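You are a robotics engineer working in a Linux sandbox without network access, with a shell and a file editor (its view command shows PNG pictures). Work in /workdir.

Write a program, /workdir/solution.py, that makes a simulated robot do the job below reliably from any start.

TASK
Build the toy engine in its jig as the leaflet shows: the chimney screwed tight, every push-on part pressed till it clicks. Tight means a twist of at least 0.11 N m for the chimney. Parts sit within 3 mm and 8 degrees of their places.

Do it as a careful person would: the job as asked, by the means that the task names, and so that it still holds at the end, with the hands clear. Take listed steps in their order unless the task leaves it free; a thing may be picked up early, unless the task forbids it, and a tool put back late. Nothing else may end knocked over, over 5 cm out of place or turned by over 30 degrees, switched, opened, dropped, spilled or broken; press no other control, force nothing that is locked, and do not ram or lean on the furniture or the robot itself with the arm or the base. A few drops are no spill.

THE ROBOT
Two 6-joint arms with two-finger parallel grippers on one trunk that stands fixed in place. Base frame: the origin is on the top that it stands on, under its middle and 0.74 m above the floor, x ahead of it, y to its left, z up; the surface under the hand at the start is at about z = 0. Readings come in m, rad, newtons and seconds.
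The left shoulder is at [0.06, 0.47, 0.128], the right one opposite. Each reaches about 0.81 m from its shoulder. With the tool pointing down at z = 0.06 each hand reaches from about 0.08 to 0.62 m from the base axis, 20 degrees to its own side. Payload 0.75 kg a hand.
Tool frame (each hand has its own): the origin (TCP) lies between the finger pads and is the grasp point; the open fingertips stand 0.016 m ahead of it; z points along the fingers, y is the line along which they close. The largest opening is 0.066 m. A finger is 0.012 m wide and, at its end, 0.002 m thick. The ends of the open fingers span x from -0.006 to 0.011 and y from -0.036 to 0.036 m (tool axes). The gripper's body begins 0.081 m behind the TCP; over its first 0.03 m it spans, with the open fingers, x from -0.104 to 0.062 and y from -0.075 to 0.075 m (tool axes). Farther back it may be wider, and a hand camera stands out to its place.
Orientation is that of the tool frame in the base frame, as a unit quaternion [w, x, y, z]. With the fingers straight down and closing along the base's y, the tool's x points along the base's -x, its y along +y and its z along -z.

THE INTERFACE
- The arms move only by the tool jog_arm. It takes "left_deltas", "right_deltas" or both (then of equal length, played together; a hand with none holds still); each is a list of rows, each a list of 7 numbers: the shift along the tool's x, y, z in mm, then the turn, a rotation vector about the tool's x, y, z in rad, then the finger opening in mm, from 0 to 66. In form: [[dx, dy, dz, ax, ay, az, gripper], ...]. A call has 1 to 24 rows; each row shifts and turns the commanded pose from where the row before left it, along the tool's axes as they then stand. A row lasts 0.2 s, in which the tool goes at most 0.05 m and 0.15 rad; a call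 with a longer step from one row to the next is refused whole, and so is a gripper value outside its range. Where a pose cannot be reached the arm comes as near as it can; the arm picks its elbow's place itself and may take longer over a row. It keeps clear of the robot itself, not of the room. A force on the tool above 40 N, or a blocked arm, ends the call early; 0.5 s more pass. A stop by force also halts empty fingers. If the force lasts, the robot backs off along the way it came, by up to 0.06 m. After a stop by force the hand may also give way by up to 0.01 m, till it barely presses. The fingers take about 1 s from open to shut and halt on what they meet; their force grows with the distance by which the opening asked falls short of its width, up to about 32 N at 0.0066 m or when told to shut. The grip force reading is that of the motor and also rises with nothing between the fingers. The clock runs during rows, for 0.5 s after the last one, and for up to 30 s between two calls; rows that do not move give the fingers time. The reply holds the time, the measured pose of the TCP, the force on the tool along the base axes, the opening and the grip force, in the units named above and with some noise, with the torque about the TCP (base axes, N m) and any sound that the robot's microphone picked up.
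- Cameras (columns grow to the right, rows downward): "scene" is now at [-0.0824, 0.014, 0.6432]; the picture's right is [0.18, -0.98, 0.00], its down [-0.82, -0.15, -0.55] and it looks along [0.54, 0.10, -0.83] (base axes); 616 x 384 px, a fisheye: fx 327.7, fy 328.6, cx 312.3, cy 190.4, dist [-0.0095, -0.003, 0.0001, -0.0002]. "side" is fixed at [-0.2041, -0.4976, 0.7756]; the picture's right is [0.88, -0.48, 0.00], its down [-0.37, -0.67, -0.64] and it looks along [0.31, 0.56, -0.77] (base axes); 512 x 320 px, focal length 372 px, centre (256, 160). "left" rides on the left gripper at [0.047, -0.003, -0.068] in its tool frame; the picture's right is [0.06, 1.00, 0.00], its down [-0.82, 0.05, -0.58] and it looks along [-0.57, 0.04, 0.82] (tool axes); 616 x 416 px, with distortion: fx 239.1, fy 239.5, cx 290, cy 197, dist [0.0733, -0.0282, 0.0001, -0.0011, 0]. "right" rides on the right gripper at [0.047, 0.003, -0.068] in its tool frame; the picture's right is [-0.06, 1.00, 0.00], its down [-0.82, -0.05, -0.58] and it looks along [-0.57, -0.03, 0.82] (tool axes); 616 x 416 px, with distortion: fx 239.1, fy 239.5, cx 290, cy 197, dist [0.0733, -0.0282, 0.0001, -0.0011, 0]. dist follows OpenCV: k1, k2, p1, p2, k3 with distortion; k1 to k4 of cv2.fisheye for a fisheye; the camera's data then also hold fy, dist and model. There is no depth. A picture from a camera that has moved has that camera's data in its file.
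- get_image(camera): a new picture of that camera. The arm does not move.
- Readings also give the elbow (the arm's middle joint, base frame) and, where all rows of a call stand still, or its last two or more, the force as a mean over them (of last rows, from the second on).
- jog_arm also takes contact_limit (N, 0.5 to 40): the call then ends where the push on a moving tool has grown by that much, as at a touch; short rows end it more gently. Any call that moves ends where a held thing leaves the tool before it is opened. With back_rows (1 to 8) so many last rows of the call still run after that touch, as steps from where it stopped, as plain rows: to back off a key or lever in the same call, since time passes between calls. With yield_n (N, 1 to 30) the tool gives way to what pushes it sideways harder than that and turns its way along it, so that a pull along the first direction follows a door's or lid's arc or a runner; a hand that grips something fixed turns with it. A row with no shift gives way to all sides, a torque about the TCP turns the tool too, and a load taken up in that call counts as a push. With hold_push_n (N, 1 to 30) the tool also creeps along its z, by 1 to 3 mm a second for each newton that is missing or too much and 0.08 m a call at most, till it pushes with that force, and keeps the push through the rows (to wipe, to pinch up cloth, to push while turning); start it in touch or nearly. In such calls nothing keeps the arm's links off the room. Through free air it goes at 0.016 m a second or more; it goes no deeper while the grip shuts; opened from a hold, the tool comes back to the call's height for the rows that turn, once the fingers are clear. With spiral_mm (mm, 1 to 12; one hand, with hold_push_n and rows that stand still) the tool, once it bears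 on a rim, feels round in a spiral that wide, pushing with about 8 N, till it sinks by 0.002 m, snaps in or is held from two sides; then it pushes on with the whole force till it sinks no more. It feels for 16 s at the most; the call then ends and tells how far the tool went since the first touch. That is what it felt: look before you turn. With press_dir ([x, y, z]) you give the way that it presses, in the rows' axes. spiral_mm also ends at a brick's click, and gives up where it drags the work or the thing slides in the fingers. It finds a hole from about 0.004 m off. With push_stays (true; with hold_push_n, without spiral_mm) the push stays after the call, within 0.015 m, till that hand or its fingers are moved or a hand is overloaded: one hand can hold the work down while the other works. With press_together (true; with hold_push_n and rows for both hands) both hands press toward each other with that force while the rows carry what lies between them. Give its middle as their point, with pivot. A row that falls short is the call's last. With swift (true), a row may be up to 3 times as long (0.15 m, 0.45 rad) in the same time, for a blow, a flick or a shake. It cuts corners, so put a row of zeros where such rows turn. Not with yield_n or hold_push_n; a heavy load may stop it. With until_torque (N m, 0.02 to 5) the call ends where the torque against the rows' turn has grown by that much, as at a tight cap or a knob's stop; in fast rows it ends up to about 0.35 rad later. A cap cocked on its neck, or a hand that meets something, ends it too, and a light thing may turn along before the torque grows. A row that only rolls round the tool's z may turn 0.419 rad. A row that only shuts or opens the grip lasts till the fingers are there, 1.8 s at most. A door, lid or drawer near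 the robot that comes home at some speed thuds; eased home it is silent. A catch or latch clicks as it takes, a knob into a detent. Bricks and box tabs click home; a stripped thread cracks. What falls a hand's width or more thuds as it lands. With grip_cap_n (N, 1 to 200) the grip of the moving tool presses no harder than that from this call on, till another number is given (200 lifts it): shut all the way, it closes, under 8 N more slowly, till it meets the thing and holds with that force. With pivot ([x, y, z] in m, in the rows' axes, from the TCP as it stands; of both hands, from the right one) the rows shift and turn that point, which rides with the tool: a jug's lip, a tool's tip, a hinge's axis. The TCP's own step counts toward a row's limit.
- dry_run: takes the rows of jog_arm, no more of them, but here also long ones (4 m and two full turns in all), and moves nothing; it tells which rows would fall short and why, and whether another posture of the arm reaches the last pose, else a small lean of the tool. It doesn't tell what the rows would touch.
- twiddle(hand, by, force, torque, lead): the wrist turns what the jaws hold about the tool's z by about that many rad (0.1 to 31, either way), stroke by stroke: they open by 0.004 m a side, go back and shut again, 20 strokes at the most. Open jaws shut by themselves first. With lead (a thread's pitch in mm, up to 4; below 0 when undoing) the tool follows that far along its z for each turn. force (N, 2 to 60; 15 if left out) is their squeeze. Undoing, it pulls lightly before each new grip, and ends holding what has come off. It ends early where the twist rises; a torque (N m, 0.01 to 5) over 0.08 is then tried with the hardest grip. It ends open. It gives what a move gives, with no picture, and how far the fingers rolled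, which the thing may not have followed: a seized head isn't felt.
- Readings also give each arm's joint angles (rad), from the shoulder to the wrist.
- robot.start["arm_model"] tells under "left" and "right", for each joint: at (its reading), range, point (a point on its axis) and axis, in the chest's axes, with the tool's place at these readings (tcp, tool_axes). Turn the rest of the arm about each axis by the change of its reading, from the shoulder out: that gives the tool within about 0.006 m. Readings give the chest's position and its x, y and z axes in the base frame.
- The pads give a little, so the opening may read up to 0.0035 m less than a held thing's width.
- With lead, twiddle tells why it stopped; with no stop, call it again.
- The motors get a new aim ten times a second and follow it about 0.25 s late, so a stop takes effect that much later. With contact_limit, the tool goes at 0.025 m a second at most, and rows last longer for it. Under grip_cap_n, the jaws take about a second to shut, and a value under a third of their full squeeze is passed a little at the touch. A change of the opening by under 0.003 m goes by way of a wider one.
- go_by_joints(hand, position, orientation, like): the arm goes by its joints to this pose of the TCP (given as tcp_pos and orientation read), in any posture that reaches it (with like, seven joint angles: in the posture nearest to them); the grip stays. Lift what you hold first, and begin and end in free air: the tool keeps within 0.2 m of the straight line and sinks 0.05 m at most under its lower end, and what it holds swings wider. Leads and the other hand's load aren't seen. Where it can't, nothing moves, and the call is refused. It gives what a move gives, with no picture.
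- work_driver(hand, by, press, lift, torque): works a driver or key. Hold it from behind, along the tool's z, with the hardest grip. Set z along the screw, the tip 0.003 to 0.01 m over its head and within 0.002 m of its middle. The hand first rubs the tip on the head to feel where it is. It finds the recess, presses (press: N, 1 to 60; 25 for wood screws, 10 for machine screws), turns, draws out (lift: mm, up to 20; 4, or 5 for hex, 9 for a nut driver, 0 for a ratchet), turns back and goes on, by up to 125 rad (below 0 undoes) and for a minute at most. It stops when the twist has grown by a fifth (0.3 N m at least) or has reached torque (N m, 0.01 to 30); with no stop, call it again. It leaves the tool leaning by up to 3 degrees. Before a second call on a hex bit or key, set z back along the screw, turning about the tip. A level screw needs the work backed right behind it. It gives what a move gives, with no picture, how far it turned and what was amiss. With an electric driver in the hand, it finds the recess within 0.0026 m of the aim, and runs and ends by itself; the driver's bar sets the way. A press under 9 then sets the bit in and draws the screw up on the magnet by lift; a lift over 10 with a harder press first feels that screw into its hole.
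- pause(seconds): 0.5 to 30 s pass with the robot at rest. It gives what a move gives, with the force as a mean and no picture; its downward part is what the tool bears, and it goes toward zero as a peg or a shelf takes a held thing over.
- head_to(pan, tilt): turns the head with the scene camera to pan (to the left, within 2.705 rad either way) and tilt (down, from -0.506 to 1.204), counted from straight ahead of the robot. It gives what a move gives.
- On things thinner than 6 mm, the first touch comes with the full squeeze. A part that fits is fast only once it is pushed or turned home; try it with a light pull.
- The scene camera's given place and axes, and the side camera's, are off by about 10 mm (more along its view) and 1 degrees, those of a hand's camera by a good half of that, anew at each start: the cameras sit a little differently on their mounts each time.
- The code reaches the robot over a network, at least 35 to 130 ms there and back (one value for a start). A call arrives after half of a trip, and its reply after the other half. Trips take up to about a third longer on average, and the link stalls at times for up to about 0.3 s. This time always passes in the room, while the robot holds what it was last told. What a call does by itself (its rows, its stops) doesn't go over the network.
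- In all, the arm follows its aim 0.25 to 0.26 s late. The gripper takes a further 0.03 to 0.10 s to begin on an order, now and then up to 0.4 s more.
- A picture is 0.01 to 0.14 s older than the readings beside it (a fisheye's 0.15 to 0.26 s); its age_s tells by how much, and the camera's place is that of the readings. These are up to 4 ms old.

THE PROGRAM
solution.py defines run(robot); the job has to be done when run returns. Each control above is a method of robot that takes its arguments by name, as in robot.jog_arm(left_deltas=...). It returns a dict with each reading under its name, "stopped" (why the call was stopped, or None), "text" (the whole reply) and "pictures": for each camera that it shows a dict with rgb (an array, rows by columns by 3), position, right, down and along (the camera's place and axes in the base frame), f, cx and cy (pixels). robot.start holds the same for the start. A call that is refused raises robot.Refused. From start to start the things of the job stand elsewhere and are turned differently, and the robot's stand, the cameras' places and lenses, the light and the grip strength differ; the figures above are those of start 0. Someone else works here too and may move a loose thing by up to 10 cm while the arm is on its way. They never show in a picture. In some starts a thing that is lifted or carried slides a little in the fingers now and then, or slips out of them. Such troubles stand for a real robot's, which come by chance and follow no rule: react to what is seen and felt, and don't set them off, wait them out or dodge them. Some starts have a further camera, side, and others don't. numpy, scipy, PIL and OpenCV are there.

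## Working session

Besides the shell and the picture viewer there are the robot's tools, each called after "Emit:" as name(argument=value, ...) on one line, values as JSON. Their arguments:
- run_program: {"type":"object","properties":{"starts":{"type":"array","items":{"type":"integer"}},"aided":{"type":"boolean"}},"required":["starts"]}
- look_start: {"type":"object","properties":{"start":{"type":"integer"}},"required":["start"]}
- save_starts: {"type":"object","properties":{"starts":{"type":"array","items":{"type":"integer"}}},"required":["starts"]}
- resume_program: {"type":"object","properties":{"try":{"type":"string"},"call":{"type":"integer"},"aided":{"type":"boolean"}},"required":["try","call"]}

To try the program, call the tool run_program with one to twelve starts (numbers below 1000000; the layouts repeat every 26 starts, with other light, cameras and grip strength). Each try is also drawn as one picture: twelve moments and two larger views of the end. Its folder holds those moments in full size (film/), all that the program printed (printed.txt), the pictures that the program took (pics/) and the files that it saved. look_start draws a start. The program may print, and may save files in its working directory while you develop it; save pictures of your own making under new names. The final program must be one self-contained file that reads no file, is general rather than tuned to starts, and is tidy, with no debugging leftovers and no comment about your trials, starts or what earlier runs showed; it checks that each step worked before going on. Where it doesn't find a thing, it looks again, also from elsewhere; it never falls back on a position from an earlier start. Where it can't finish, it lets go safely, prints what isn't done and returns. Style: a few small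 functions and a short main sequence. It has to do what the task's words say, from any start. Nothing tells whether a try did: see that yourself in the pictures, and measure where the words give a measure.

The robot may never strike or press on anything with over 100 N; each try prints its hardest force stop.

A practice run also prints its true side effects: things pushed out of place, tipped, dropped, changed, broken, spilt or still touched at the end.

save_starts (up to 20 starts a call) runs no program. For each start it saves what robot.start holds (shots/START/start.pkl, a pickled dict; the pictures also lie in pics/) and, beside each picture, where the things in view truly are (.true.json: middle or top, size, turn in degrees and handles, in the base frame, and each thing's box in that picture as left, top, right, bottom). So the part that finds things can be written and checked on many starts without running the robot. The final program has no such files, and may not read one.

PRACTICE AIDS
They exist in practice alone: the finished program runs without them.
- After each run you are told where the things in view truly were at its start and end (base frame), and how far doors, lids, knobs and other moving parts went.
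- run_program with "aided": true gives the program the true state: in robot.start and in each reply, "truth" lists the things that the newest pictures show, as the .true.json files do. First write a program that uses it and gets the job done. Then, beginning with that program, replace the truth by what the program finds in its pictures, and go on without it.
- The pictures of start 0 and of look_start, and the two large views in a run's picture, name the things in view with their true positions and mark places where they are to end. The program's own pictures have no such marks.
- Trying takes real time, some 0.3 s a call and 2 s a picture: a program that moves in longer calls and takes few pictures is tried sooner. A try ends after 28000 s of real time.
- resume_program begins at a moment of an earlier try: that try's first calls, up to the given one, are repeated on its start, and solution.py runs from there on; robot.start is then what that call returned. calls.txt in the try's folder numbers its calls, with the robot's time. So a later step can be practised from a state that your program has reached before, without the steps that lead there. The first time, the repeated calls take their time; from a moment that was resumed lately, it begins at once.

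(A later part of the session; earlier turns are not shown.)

View /tmp/m0.png

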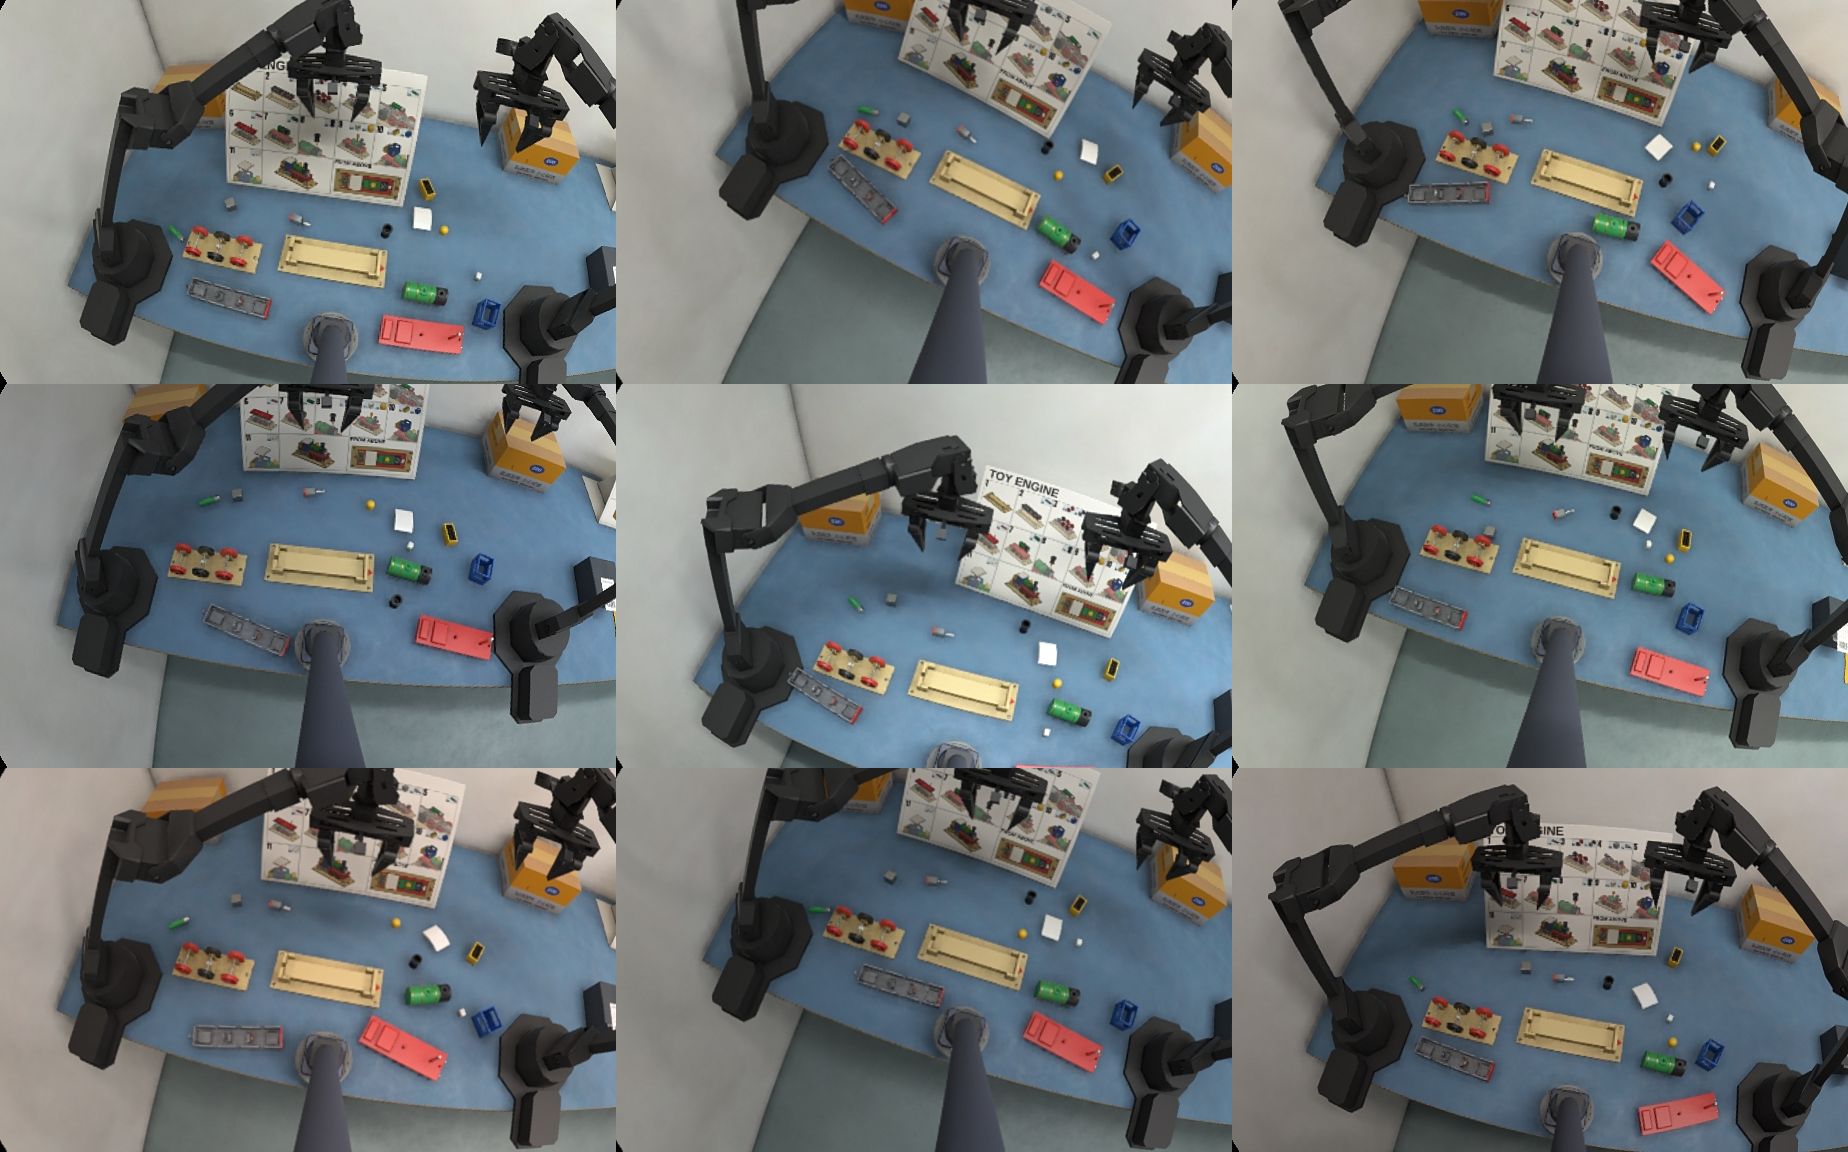

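View /tmp/m9.png

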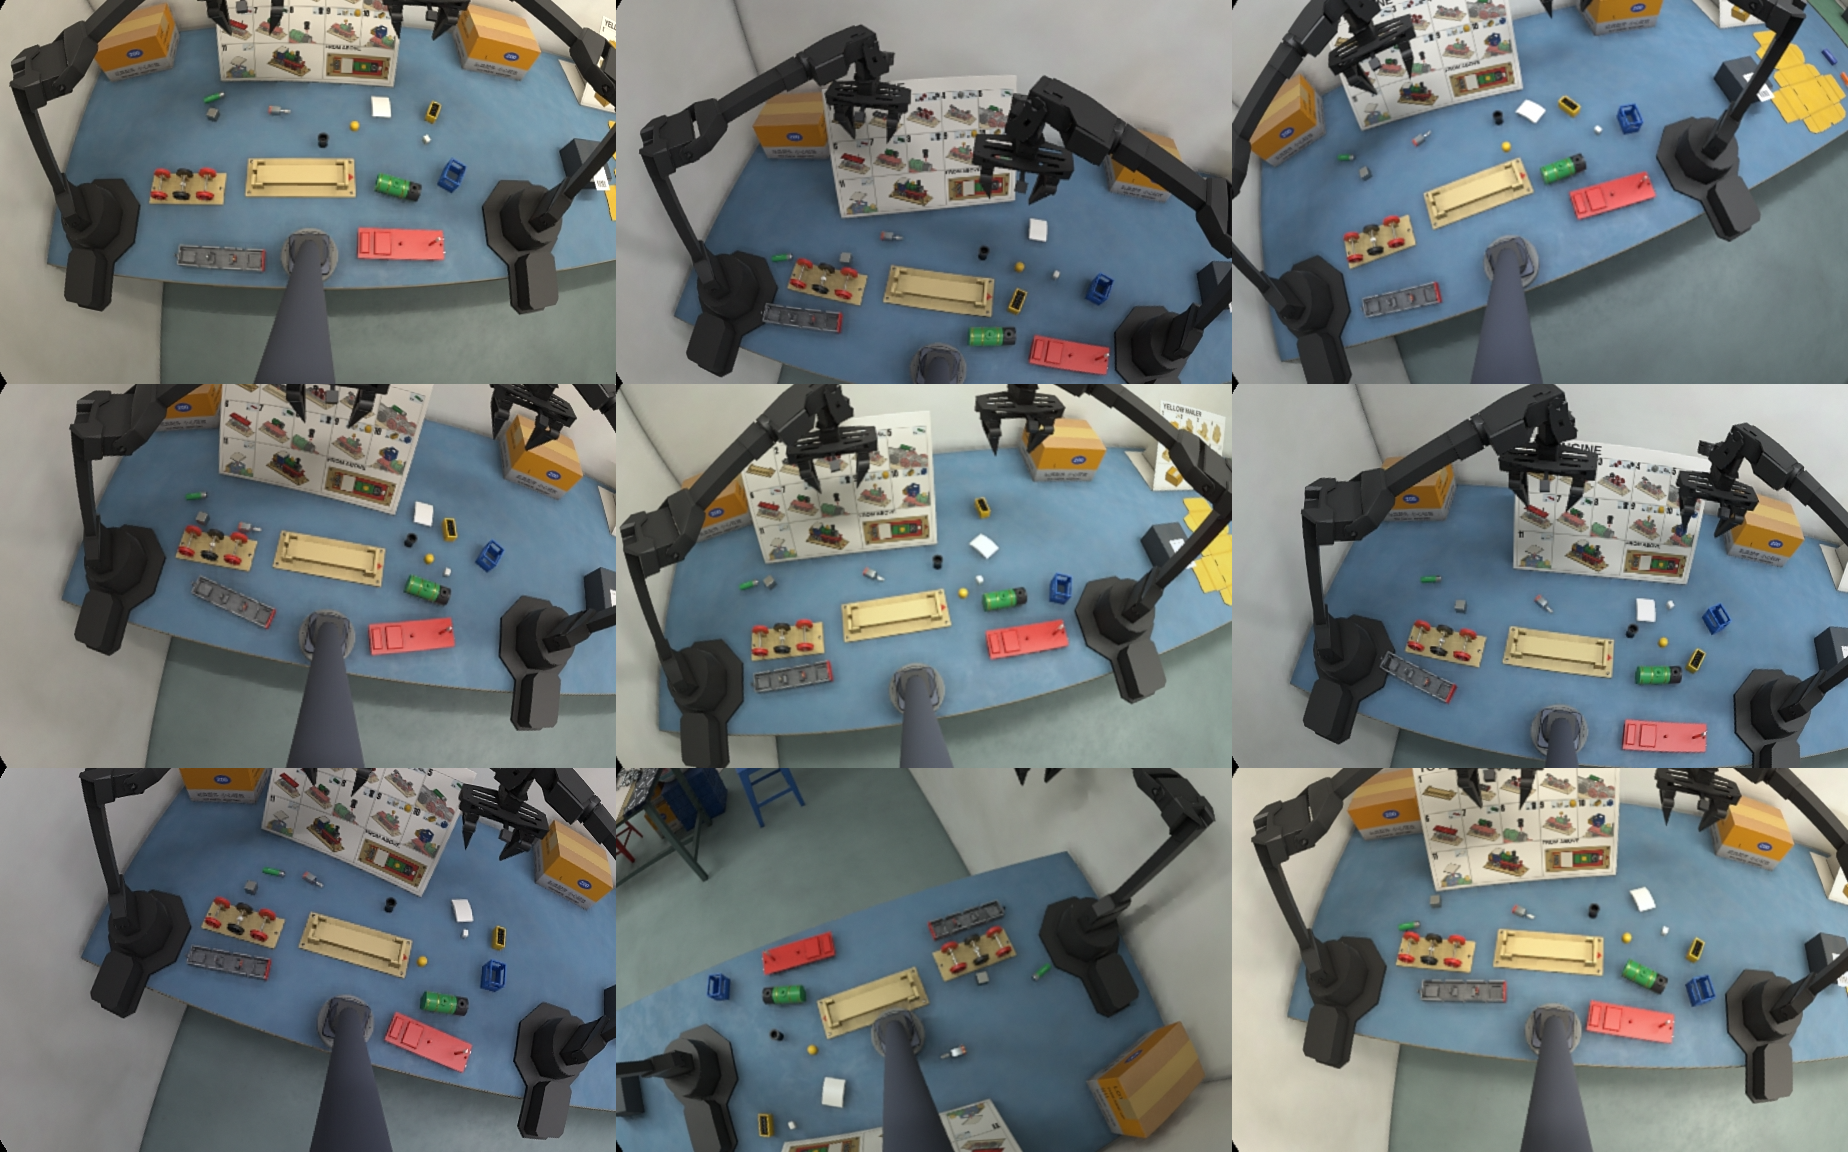

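View /tmp/m18.png

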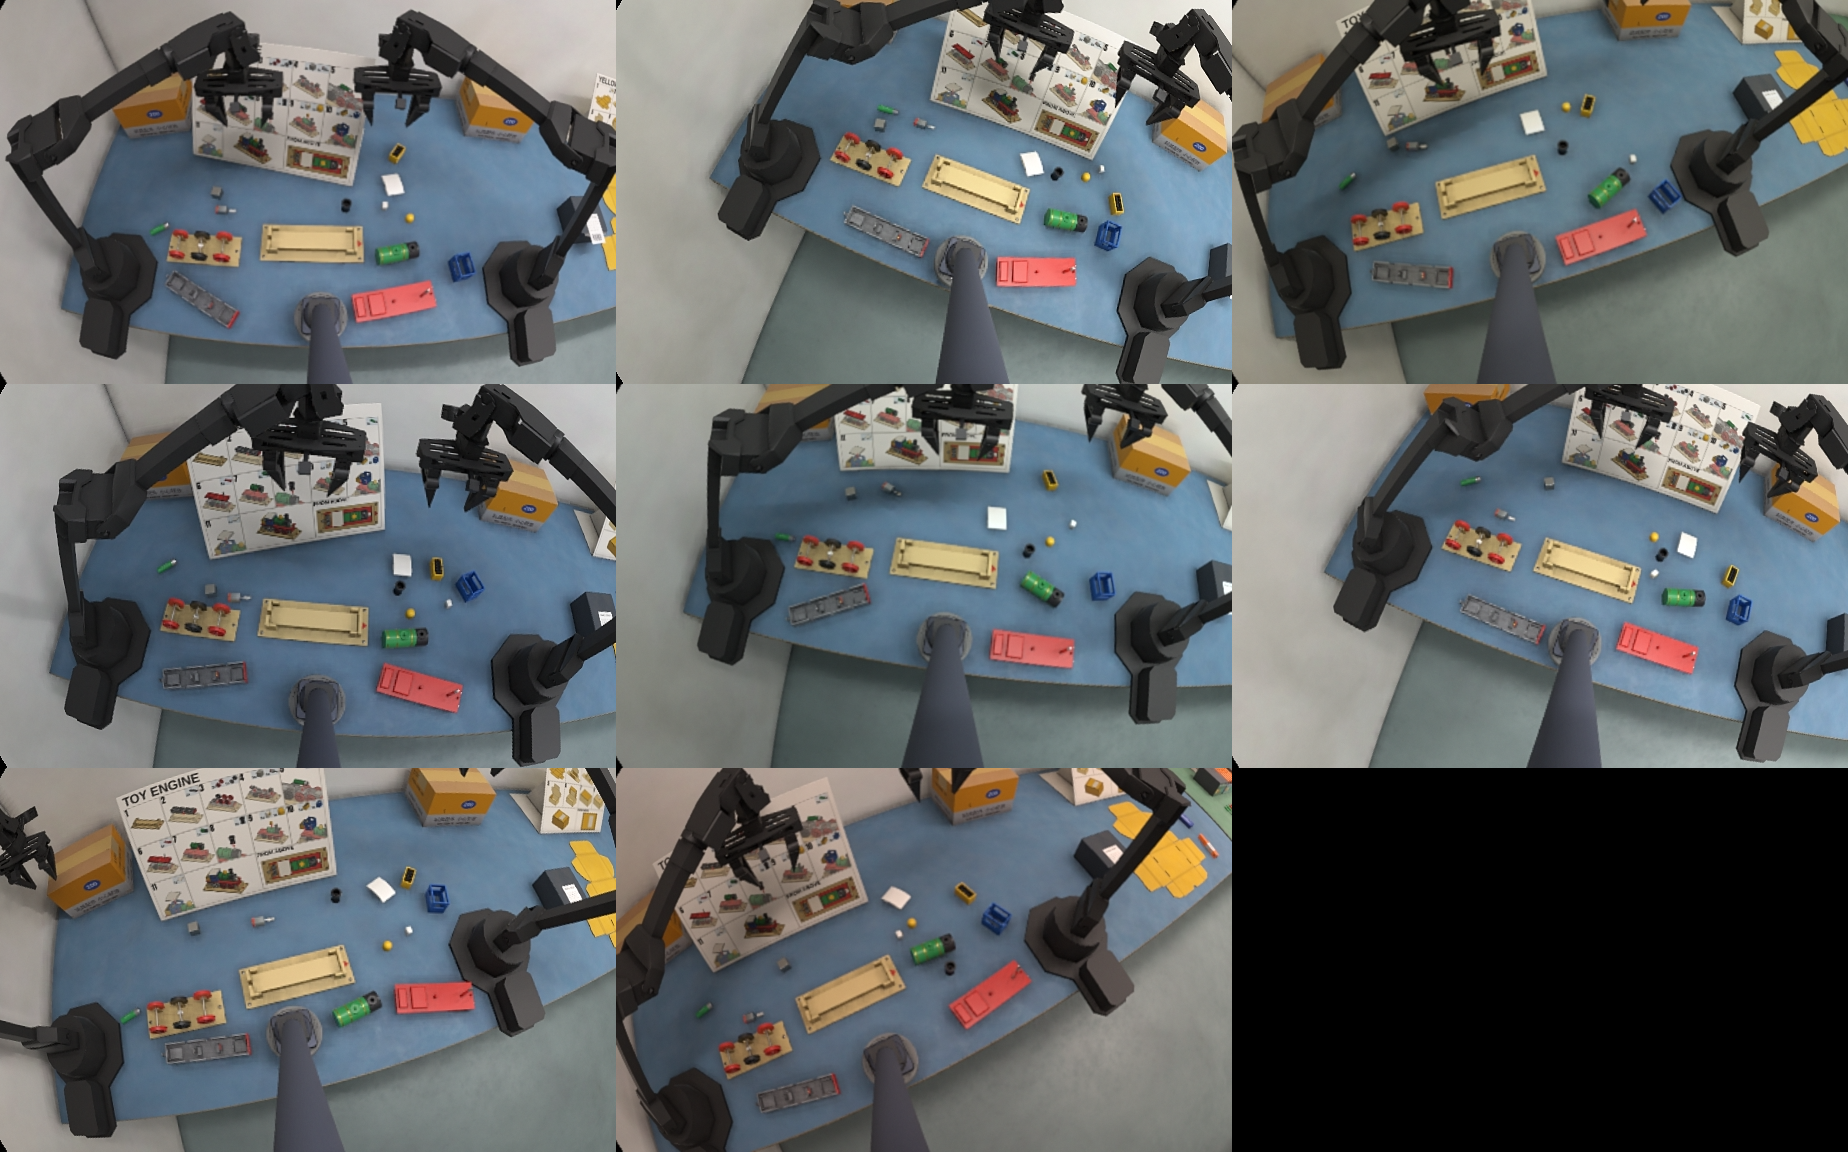

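```bash
cd /workdir && mkdir -p dev && cat > solution.py <<'E'
import numpy as np, cv2, time
from scipy.spatial.transform import Rotation as Rot
np.set_printoptions(precision=4, suppress=True, linewidth=200)
def pose(r,h):
    q=r[h+'_orientation']; return np.array(r[h+'_tcp_pos']), Rot.from_quat([q[1],q[2],q[3],q[0]]).as_matrix()
def down(yaw=0,pitch=0):
    return Rot.from_euler('z',yaw).as_matrix()@Rot.from_euler('y',pitch).as_matrix()@np.diag([-1.,1,-1])
class Arm:
    def __init__(s,robot,h):
        s.robot=robot;s.h=h;s.p,s.R=pose(robot.start,h);s.g=66
    def move(s,p,R,g=None,**kw):
        if g is not None:s.g=g
        p=np.array(p,float)
        rv=Rot.from_matrix(s.R.T@R).as_rotvec()
        n=int(max(1,np.ceil(np.linalg.norm(p-s.p)/.04),np.ceil(np.linalg.norm(rv)/.13)))
        rows=[];Rc=s.R
        for i in range(n):
            rows.append([*(Rc.T@(p-s.p)/n*1000),*(rv/n),s.g]);Rc=Rc@Rot.from_rotvec(rv/n).as_matrix()
        t=time.time()
        r=s.robot.jog_arm(**{s.h+'_deltas':rows},**kw)
        s.p,s.R=p,R
        pm,Rm=pose(r,s.h)
        print('move',s.h,p,'err',(pm-p)*1000,np.degrees(Rot.from_matrix(Rm@R.T).as_rotvec()),r['stopped'],list(r['pictures']),'t',time.time()-t)
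        return r
def run(robot):
    print([a for a in dir(robot) if not a.startswith('_')])
    L=Arm(robot,'left');Rr=Arm(robot,'right')
    r=Rr.move([0.3,-0.35,0.28],down())
    print(r['text']);print(r.keys())
    for z,x in ((0.26,0.345),(0.19,0.305),(0.12,0.265)):
        for y in (0.22,0.135,0.05,-0.035):
            r=L.move([x,y,z],down(0,-0.35))
            r=robot.get_image(camera='left')
    print(r['text']);print(r.keys())
E
```

```text
(no output)
```

Emit:
run_program(starts=[0], aided=true)

```text
start 0: the program ran to its end; ended at 19 s after 25 calls; force stops 0; side effects: none; picture: runs/004_start0/film.png
truly, at the start (base frame, m): engine chassis middle [0.041, 0.218, 0.012], turned -92.0 degrees; geared wheelset middle [0.14, 0.26, 0.026], turned -90.0 degrees; plain wheelset middle [0.14, 0.312, 0.026], turned -90.0 degrees; plain wheelset middle [0.14, 0.208, 0.026], turned -90.0 degrees; engine motor middle [0.243, 0.106, 0.008], turned -106.0 degrees; ballast weight middle [0.251, 0.272, 0.011], turned -56.0 degrees; green boiler middle [0.116, -0.173, 0.025], turned -94.0 degrees; green cell middle [0.153, 0.377, 0.007], turned -119.0 degrees; red footplate middle [0.033, -0.177, 0.035], turned -93.0 degrees; chimney middle [0.247, -0.082, 0.015], turned -101.0 degrees; yellow dome middle [0.275, -0.217, 0.009], turned -60.0 degrees; headlamp middle [0.171, -0.298, 0.009], turned -109.0 degrees; blue cab middle [0.084, -0.314, 0.022], turned -106.0 degrees; cab roof middle [0.297, -0.164, 0.007], turned -91.0 degrees; coal bunker middle [0.376, -0.173, 0.012], turned -68.0 degrees; engine leaflet middle [0.413, 0.096, 0.133], turned -89.0 degrees
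truly, at the end (base frame, m): engine chassis middle [0.041, 0.218, 0.012], turned -92.0 degrees; geared wheelset middle [0.14, 0.26, 0.026], turned -90.0 degrees; plain wheelset middle [0.14, 0.312, 0.026], turned -90.0 degrees; plain wheelset middle [0.14, 0.208, 0.026], turned -90.0 degrees; engine motor middle [0.243, 0.106, 0.008], turned -106.0 degrees; ballast weight middle [0.251, 0.272, 0.011], turned -56.0 degrees; green boiler middle [0.116, -0.173, 0.025], turned -94.0 degrees; green cell middle [0.153, 0.377, 0.007], turned -119.0 degrees; red footplate middle [0.033, -0.177, 0.035], turned -93.0 degrees; chimney middle [0.247, -0.082, 0.015], turned -101.0 degrees; yellow dome middle [0.275, -0.217, 0.009], turned -60.0 degrees; headlamp middle [0.171, -0.298, 0.009], turned -109.0 degrees; blue cab middle [0.084, -0.314, 0.022], turned -106.0 degrees; cab roof middle [0.297, -0.164, 0.007], turned -91.0 degrees; coal bunker middle [0.376, -0.173, 0.012], turned -68.0 degrees; engine leaflet middle [0.413, 0.096, 0.133], turned -89.0 degrees
rque: [-0.12, -0.06, -0.02]
left_finger_gap: 0.066
left_gripper_force: 0.0
left_joint angles: [0.963, 0.646, 0.0, 0.557, 0.0, 1.958, 0.958]
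left_elbow: [0.1898, 0.284, 0.3341]
right_tcp_pos: [0.3001, -0.3475, 0.2809]
right_orientation: [-0.004, -0.002, 1.0, -0.001]
right_wrist_force: [4.8, 2.1, 4.0]
right_torque: [-0.17, 0.16, 0.04]
right_finger_gap: 0.0657
right_gripper_force: 0.2
right_joint angles: [0.469, -0.278, 0.0, 1.688, 0.003, 1.74, 0.466]
right_elbow: [0.0393, -0.4804, 0.436]
right joints allow a turn about the tool's z of: [2.443, -3.491]
chest position: [0.0001, -0.0, 0.128]
chest axes: [[1.0, 0.0, 0.0], [0.0, 1.0, 0.0], [0.0, 0.0, 1.0]]
head pan, tilt: [0.178, 0.984]
dict_keys(['stopped', 'text', 'clock', 'left_tcp_pos', 'left_orientation', 'left_wrist_force', 'left_torque', 'left_finger_gap', 'left_gripper_force', 'left_joint angles', 'left_elbow', 'right_tcp_pos', 'right_orientation', 'right_wrist_force', 'right_torque', 'right_finger_gap', 'right_gripper_force', 'right_joint angles', 'right_elbow', "right joints allow a turn about the tool's z of", 'chest position', 'chest axes', 'head pan, tilt', 'truth', 'pictures'])
move left [0.345 0.22  0.26 ] err [-0.1 -1.8 -2.2] [-0.0399  0.4692  0.2258] None [] t 1.0764226913452148
move left [0.345 0.135 0.26 ] err [-2.3  1.9  0.6] [-0.4512  0.0177 -0.0798] None [] t 0.6370749473571777
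move left [0.345 0.05  0.26 ] err [-2.3  3.3  1.3] [-0.3384  0.0177 -0.0598] None [] t 0.6628432273864746
move left [ 0.345 -0.035  0.26 ] err [-1.3 38.8  3.4] [-0.3583 -0.0951  0.053 ] None [] t 0.651451826095581
move left [0.305 0.22  0.19 ] err [-0.9 36.   0.5] [-0.1728 -0.1152  0.3188] None [] t 1.2843186855316162
move left [0.305 0.135 0.19 ] err [-3.1 41.6  0.4] [-0.4915 -0.1152  0.146 ] None [] t 0.5818605422973633
move left [0.305 0.05  0.19 ] err [-3.4 42.3  3. ] [-0.2458 -0.1152  0.073 ] None [] t 0.6988210678100586
move left [ 0.305 -0.035  0.19 ] err [-3.7 40.1  2.9] [-0.2258 -0.1152 -0.0399] None [] t 0.7238593101501465
move left [0.265 0.22  0.12 ] err [-1.9 37.7  1.8] [-0.3054 -0.0951  0.4113] None [] t 1.0751657485961914
move left [0.265 0.135 0.12 ] err [-2.1 42.5  1.2] [-0.4915 -0.2281  0.1459] None [] t 0.6322293281555176
move left [0.265 0.05  0.12 ] err [-0.5 42.8  1.7] [-0.2257 -0.4537 -0.0399] None [] t 0.6919589042663574
move left [ 0.265 -0.035  0.12 ] err [ 1.7 42.1  2.4] [-0.1328 -0.5664  0.0929] None [] t 0.6188743114471436
taken
dict_keys(['stopped', 'text', 'taken', 'truth', 'pictures'])
```

```bash
cd /workdir && ls runs/004_start0 runs/004_start0/pics && head -30 runs/004_start0/printed.txt && cat runs/004_start0/calls.txt | head -8 | cut -c1-300 && python - <<'E'
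import cv2,glob,numpy as np
fs=sorted(f for f in glob.glob('runs/004_start0/pics/*_left.png'))
ims=[cv2.rotate(cv2.imread(f),cv2.ROTATE_180) for f in fs][-12:]
cv2.imwrite('/tmp/a.png',np.vstack([np.hstack(ims[i:i+3]) for i in (0,4,8)]))
E
```

```text
runs/004_start0:
calls.txt
film
film.png
pics
printed.txt
solution.py

runs/004_start0/pics:
000_left.json
000_left.png
000_right.json
000_right.png
000_scene.json
000_scene.png
000_side.json
000_side.png
003_left.json
003_left.png
005_left.json
005_left.png
008_left.json
008_left.png
010_left.json
010_left.png
012_left.json
012_left.png
014_left.json
014_left.png
017_left.json
017_left.png
019_left.json
019_left.png
021_left.json
021_left.png
023_left.json
023_left.png
026_left.json
026_left.png
028_left.json
028_left.png
['Refused', 'start']
move right [ 0.3  -0.35  0.28] err [0.1 2.5 0.9] [-0.1146  0.4584  0.2292] None [] t 0.9718749523162842
clock: 1.6
left_tcp_pos: [0.3479, 0.0563, 0.24]
left_orientation: [-0.005, 0.003, 1.0, 0.008]
left_wrist_force: [-6.9, 8.1, -4.9]
left_torque: [-0.12, -0.06, -0.02]
left_finger_gap: 0.066
left_gripper_force: 0.0
left_joint angles: [0.963, 0.646, 0.0, 0.557, 0.0, 1.958, 0.958]
left_elbow: [0.1898, 0.284, 0.3341]
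right_tcp_pos: [0.3001, -0.3475, 0.2809]
right_orientation: [-0.004, -0.002, 1.0, -0.001]
right_wrist_force: [4.8, 2.1, 4.0]
right_torque: [-0.17, 0.16, 0.04]
right_finger_gap: 0.0657
right_gripper_force: 0.2
right_joint angles: [0.469, -0.278, 0.0, 1.688, 0.003, 1.74, 0.466]
right_elbow: [0.0393, -0.4804, 0.436]
right joints allow a turn about the tool's z of: [2.443, -3.491]
chest position: [0.0001, -0.0, 0.128]
chest axes: [[1.0, 0.0, 0.0], [0.0, 1.0, 0.0], [0.0, 0.0, 1.0]]
head pan, tilt: [0.178, 0.984]
dict_keys(['stopped', 'text', 'clock', 'left_tcp_pos', 'left_orientation', 'left_wrist_force', 'left_torque', 'left_finger_gap', 'left_gripper_force', 'left_joint angles', 'left_elbow', 'right_tcp_pos', 'right_orientation', 'right_wrist_force', 'right_torque', 'right_finger_gap', 'right_gripper_force', 'right_joint angles', 'right_elbow', "right joints allow a turn about the tool's z of", 'chest position', 'chest axes', 'head pan, tilt', 'truth', 'pictures'])
move left [0.345 0.22  0.26 ] err [-0.1 -1.8 -2.2] [-0.0399  0.4692  0.2258] None [] t 1.0764226913452148
move left [0.345 0.135 0.26 ] err [-2.3  1.9  0.6] [-0.4512  0.0177 -0.0798] None [] t 0.6370749473571777
move left [0.345 0.05  0.26 ] err [-2.3  3.3  1.3] [-0.3384  0.0177 -0.0598] None [] t 0.6628432273864746
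move left [ 0.345 -0.035  0.26 ] err [-1.3 38.8  3.4] [-0.3583 -0.0951  0.053 ] None [] t 0.651451826095581
move left [0.305 0.22  0.19 ] err [-0.9 36.   0.5] [-0.1728 -0.1152  0.3188] None [] t 1.2843186855316162
move left [0.305 0.135 0.19 ] err [-3.1 41.6  0.4] [-0.4915 -0.1152  0.146 ] None [] t 0.5818605422973633
1 1.6 s jog_arm
2 3.2 s jog_arm
3 3.3 s get_image
4 4.4 s jog_arm
5 4.5 s get_image
6 5.7 s jog_arm
7 5.7 s get_image
8 6.8 s jog_arm
```

View /tmp/a.png

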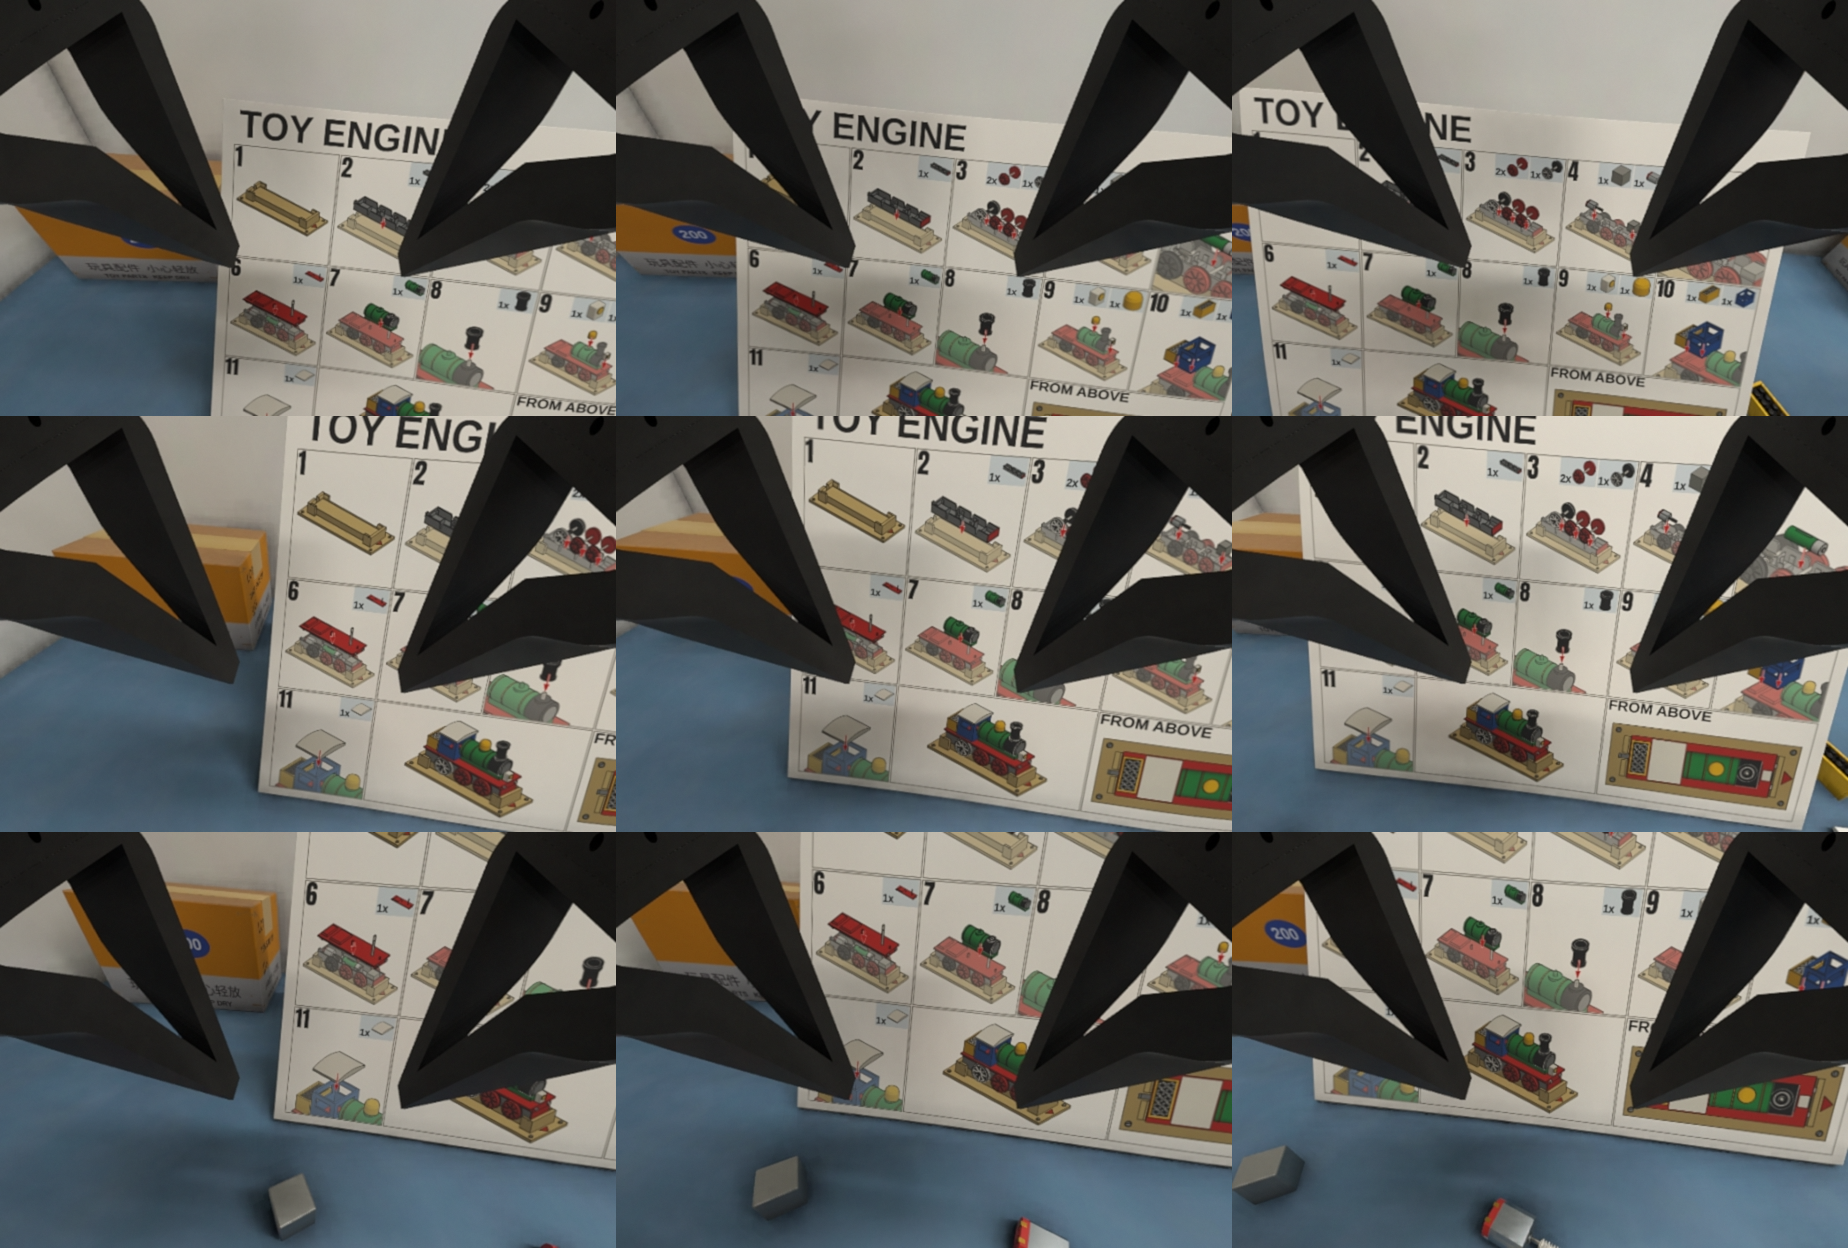

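```bash
cd /workdir && cat > dev/base0.py <<'E'
import numpy as np, cv2, time, pickle, os
from scipy.spatial.transform import Rotation as Rot
np.set_printoptions(precision=4, suppress=True, linewidth=200)
def pose(r,h):
    q=r[h+'_orientation']; return np.array(r[h+'_tcp_pos']), Rot.from_quat([q[1],q[2],q[3],q[0]]).as_matrix()
def down(yaw=0,pitch=0,roll=0):
    return Rot.from_euler('z',yaw).as_matrix()@Rot.from_euler('y',pitch).as_matrix()@Rot.from_euler('x',roll).as_matrix()@np.diag([-1.,1,-1])
LOG=[]
class Arm:
    def __init__(s,robot,h):
        s.robot=robot;s.h=h;s.p,s.R=pose(robot.start,h);s.g=66;s.last=robot.start
    def move(s,p,R,g=None,**kw):
        if g is not None:s.g=g
        p=np.array(p,float)
        rv=Rot.from_matrix(s.R.T@R).as_rotvec()
        n=int(max(1,np.ceil(np.linalg.norm(p-s.p)/.04),np.ceil(np.linalg.norm(rv)/.13)))
        rows=[];Rc=s.R
        for i in range(n):
            rows.append([*(Rc.T@(p-s.p)/n*1000),*(rv/n),s.g]);Rc=Rc@Rot.from_rotvec(rv/n).as_matrix()
        t=time.time()
        for i in range(0,n,24):
            r=s.robot.jog_arm(**{s.h+'_deltas':rows[i:i+24]},**kw)
        s.p,s.R=p,R
        pm,Rm=pose(r,s.h)
        e=Rot.from_matrix(Rm@R.T).as_rotvec()
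        print('move',s.h,p,'err',((pm-p)*1000).round(1),np.degrees(e).round(1),r['stopped'],'t %.1f'%(time.time()-t), r[s.h+'_wrist_force'])
        extra=[l for l in r['text'].split('\n') if l.split(':')[0] not in r]
        if extra: print(extra)
        if np.linalg.norm(pm-p)>.012 or np.linalg.norm(e)>.05: s.p,s.R=pm,Rm
        s.last=r
        return r
    def look(s,pt,R,dist,dirn=(-0.25,0,0.97),tag=''):
        d=np.array(dirn)/np.linalg.norm(dirn)
        p=np.array(pt)-R@(np.array([0.047,0,-0.068])+d*dist)
        r=s.move(p,R)
        return s.snap(tag)
    def snap(s,tag=''):
        t=time.time()
        r=s.robot.get_image(camera=s.h)
        print('pic',len(LOG),tag,'%.1f'%(time.time()-t))
        LOG.append(dict(tag=tag,hand=s.h,pic=r['pictures'][s.h],truth=r.get('truth'),read={k:v for k,v in s.last.items() if k not in('pictures','truth')}))
        return r
def save():
    pickle.dump(LOG,open('log.pkl','wb'))
E
cat dev/base0.py > solution.py; cat >> solution.py <<'E'
def run(robot):
    print(os.getcwd(), os.path.exists('/workdir/dev/base0.py'))
    L=Arm(robot,'left');Rr=Arm(robot,'right')
    Rr.move([0.3,-0.35,0.28],down())
    L.move([0.3,0.2,0.25],down())
    R=down(0,-0.55)
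    for z in (0.19,0.115,0.045):
        for y in ((0.258,0.177,0.096) if z!=0.115 else (0.096,0.177,0.258)):
            L.look([0.32+0.51*z,y,z],R,0.125,tag='leaf')
    L.move([0.25,0.3,0.25],down())
    Rr.move([0.3,-0.1,0.25],down())
    for z in (0.19,0.115,0.045):
        for y in ((0.015,-0.066) if z!=0.115 else (-0.066,0.015)):
            Rr.look([0.32+0.51*z,y,z],R,0.125,tag='leaf')
    save()
E
```

```text
(no output)
```

Emit:
run_program(starts=[0], aided=true)

```text
start 0: the program ran to its end; ended at 26 s after 34 calls; force stops 0; side effects: none; picture: runs/005_start0/film.png
truly, at the start (base frame, m): engine chassis middle [0.041, 0.218, 0.012], turned -92.0 degrees; geared wheelset middle [0.14, 0.26, 0.026], turned -90.0 degrees; plain wheelset middle [0.14, 0.312, 0.026], turned -90.0 degrees; plain wheelset middle [0.14, 0.208, 0.026], turned -90.0 degrees; engine motor middle [0.243, 0.106, 0.008], turned -106.0 degrees; ballast weight middle [0.251, 0.272, 0.011], turned -56.0 degrees; green boiler middle [0.116, -0.173, 0.025], turned -94.0 degrees; green cell middle [0.153, 0.377, 0.007], turned -119.0 degrees; red footplate middle [0.033, -0.177, 0.035], turned -93.0 degrees; chimney middle [0.247, -0.082, 0.015], turned -101.0 degrees; yellow dome middle [0.275, -0.217, 0.009], turned -60.0 degrees; headlamp middle [0.171, -0.298, 0.009], turned -109.0 degrees; blue cab middle [0.084, -0.314, 0.022], turned -106.0 degrees; cab roof middle [0.297, -0.164, 0.007], turned -91.0 degrees; coal bunker middle [0.376, -0.173, 0.012], turned -68.0 degrees; engine leaflet middle [0.413, 0.096, 0.133], turned -89.0 degrees
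truly, at the end (base frame, m): engine chassis middle [0.041, 0.218, 0.012], turned -92.0 degrees; geared wheelset middle [0.14, 0.26, 0.026], turned -90.0 degrees; plain wheelset middle [0.14, 0.312, 0.026], turned -90.0 degrees; plain wheelset middle [0.14, 0.208, 0.026], turned -90.0 degrees; engine motor middle [0.243, 0.106, 0.008], turned -106.0 degrees; ballast weight middle [0.251, 0.272, 0.011], turned -56.0 degrees; green boiler middle [0.116, -0.173, 0.025], turned -94.0 degrees; green cell middle [0.153, 0.377, 0.007], turned -119.0 degrees; red footplate middle [0.033, -0.177, 0.035], turned -93.0 degrees; chimney middle [0.247, -0.082, 0.015], turned -101.0 degrees; yellow dome middle [0.275, -0.217, 0.009], turned -60.0 degrees; headlamp middle [0.171, -0.298, 0.009], turned -109.0 degrees; blue cab middle [0.084, -0.314, 0.022], turned -106.0 degrees; cab roof middle [0.297, -0.164, 0.007], turned -91.0 degrees; coal bunker middle [0.376, -0.173, 0.012], turned -68.0 degrees; engine leaflet middle [0.413, 0.096, 0.133], turned -89.0 degrees
/workdir/runs/005_start0 True
move right [ 0.3  -0.35  0.28] err [0.1 2.2 1.5] [-0.1  0.2  0.1] None t 0.9 [4.5, 1.8, 3.9]
move left [0.3  0.2  0.25] err [ 1.7 -1.1 -1.9] [0.2 0.3 0.1] None t 0.8 [4.0, -4.9, 2.2]
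move left [0.4026 0.258  0.2435] err [-1.8 -1.7 -2.5] [ 0.   0.9 -0.1] None t 1.0 [4.0, -4.0, 1.2]
pic 0 leaf 0.7
move left [0.4026 0.177  0.2435] err [-3.7  2.6  0.5] [-0.3  0.1 -0.2] None t 0.8 [-4.1, 4.6, -3.4]
pic 1 leaf 1.1
move left [0.4026 0.096  0.2435] err [-2.7  3.3  1.8] [-0.2  0.1 -0.3] None t 0.7 [-3.2, 5.6, -2.1]
pic 2 leaf 0.6
move left [0.3644 0.096  0.1685] err [-2.   0.6 -4.5] [0.7 0.6 0.1] None t 0.6 [4.1, -8.8, 0.1]
pic 3 leaf 0.6
move left [0.3644 0.177  0.1685] err [-0.7  0.1 -1.9] [0.2 0.1 0.2] None t 0.8 [4.2, -5.1, 1.1]
pic 4 leaf 0.6
move left [0.3644 0.258  0.1685] err [-1.3  0.5 -0.2] [0.  0.1 0.3] None t 0.7 [4.3, -4.9, 1.1]
pic 5 leaf 0.7
move left [0.3287 0.258  0.0985] err [-1.7  0.1  7.5] [-1.  -0.4  0.4] None t 0.6 [0.6, -1.3, 2.5]
pic 6 leaf 0.8
move left [0.3287 0.177  0.0985] err [-2.6  1.9  2.6] [-0.2 -0.2 -0.2] None t 0.6 [-2.2, 4.8, 0.0]
pic 7 leaf 0.6
move left [0.3287 0.096  0.0985] err [-0.8  2.8  2.4] [-0.  -0.4 -0.3] None t 0.6 [-1.3, 4.7, -0.7]
pic 8 leaf 0.5
move left [0.25 0.3  0.25] err [-0.9  2.  -4.5] [-0.1 -0.1  0.2] None t 1.1 [0.2, -0.5, -3.2]
move right [ 0.3  -0.1   0.25] err [-1.6 -2.  -0.6] [-0.2  0.   0.3] None t 1.1 [-3.9, -6.6, -4.9]
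move right [0.4026 0.015  0.2435] err [-11.1 -12.5   2.1] [-0.1  3.6 -0. ] None t 1.1 [-2.8, -4.1, -0.8]
pic 9 leaf 0.6
move right [ 0.4026 -0.066   0.2435] err [  0.5   0.6 -11.3] [-0.8  0.8  0. ] None t 0.7 [6.8, 10.9, 3.6]
pic 10 leaf 0.6
move right [ 0.3644 -0.066   0.1685] err [ -1.2   1.1 -10.5] [-1.1  0.6 -0.1] None t 0.6 [5.6, 10.0, 0.6]
pic 11 leaf 0.5
move right [0.3644 0.015  0.1685] err [-1.5 -2.8 -2.5] [-0.2 -0.2 -0.1] None t 0.7 [-4.5, -10.3, -2.5]
pic 12 leaf 0.8
move right [0.3287 0.015  0.0985] err [-0.6  0.7 -3. ] [-0.6  0.1 -0. ] None t 0.5 [1.9, 6.4, 0.4]
pic 13 leaf 0.6
move right [ 0.3287 -0.066   0.0985] err [-0.9  0.9 -7.8] [-1.1  0.2 -0.1] None t 0.6 [3.2, 8.7, -1.4]
pic 14 leaf 0.5
```

```bash
cd /workdir && python - <<'E'
import cv2,pickle,numpy as np
L=pickle.load(open('runs/005_start0/log.pkl','rb'))
def c(i):
    im=cv2.rotate(L[i]['pic']['rgb'][:,:,::-1],cv2.ROTATE_180)
    return cv2.resize(im[190:400,200:440],None,fx=2.6,fy=2.6,interpolation=cv2.INTER_CUBIC)
cv2.imwrite('/tmp/a.png',np.vstack([np.hstack([c(i) for i in r]) for r in ((0,1,2),(9,10,5))]))
cv2.imwrite('/tmp/b.png',np.vstack([np.hstack([c(i) for i in r]) for r in ((4,3,12),(11,6,7),(8,13,14))]))
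E
```

```text
(no output)
```

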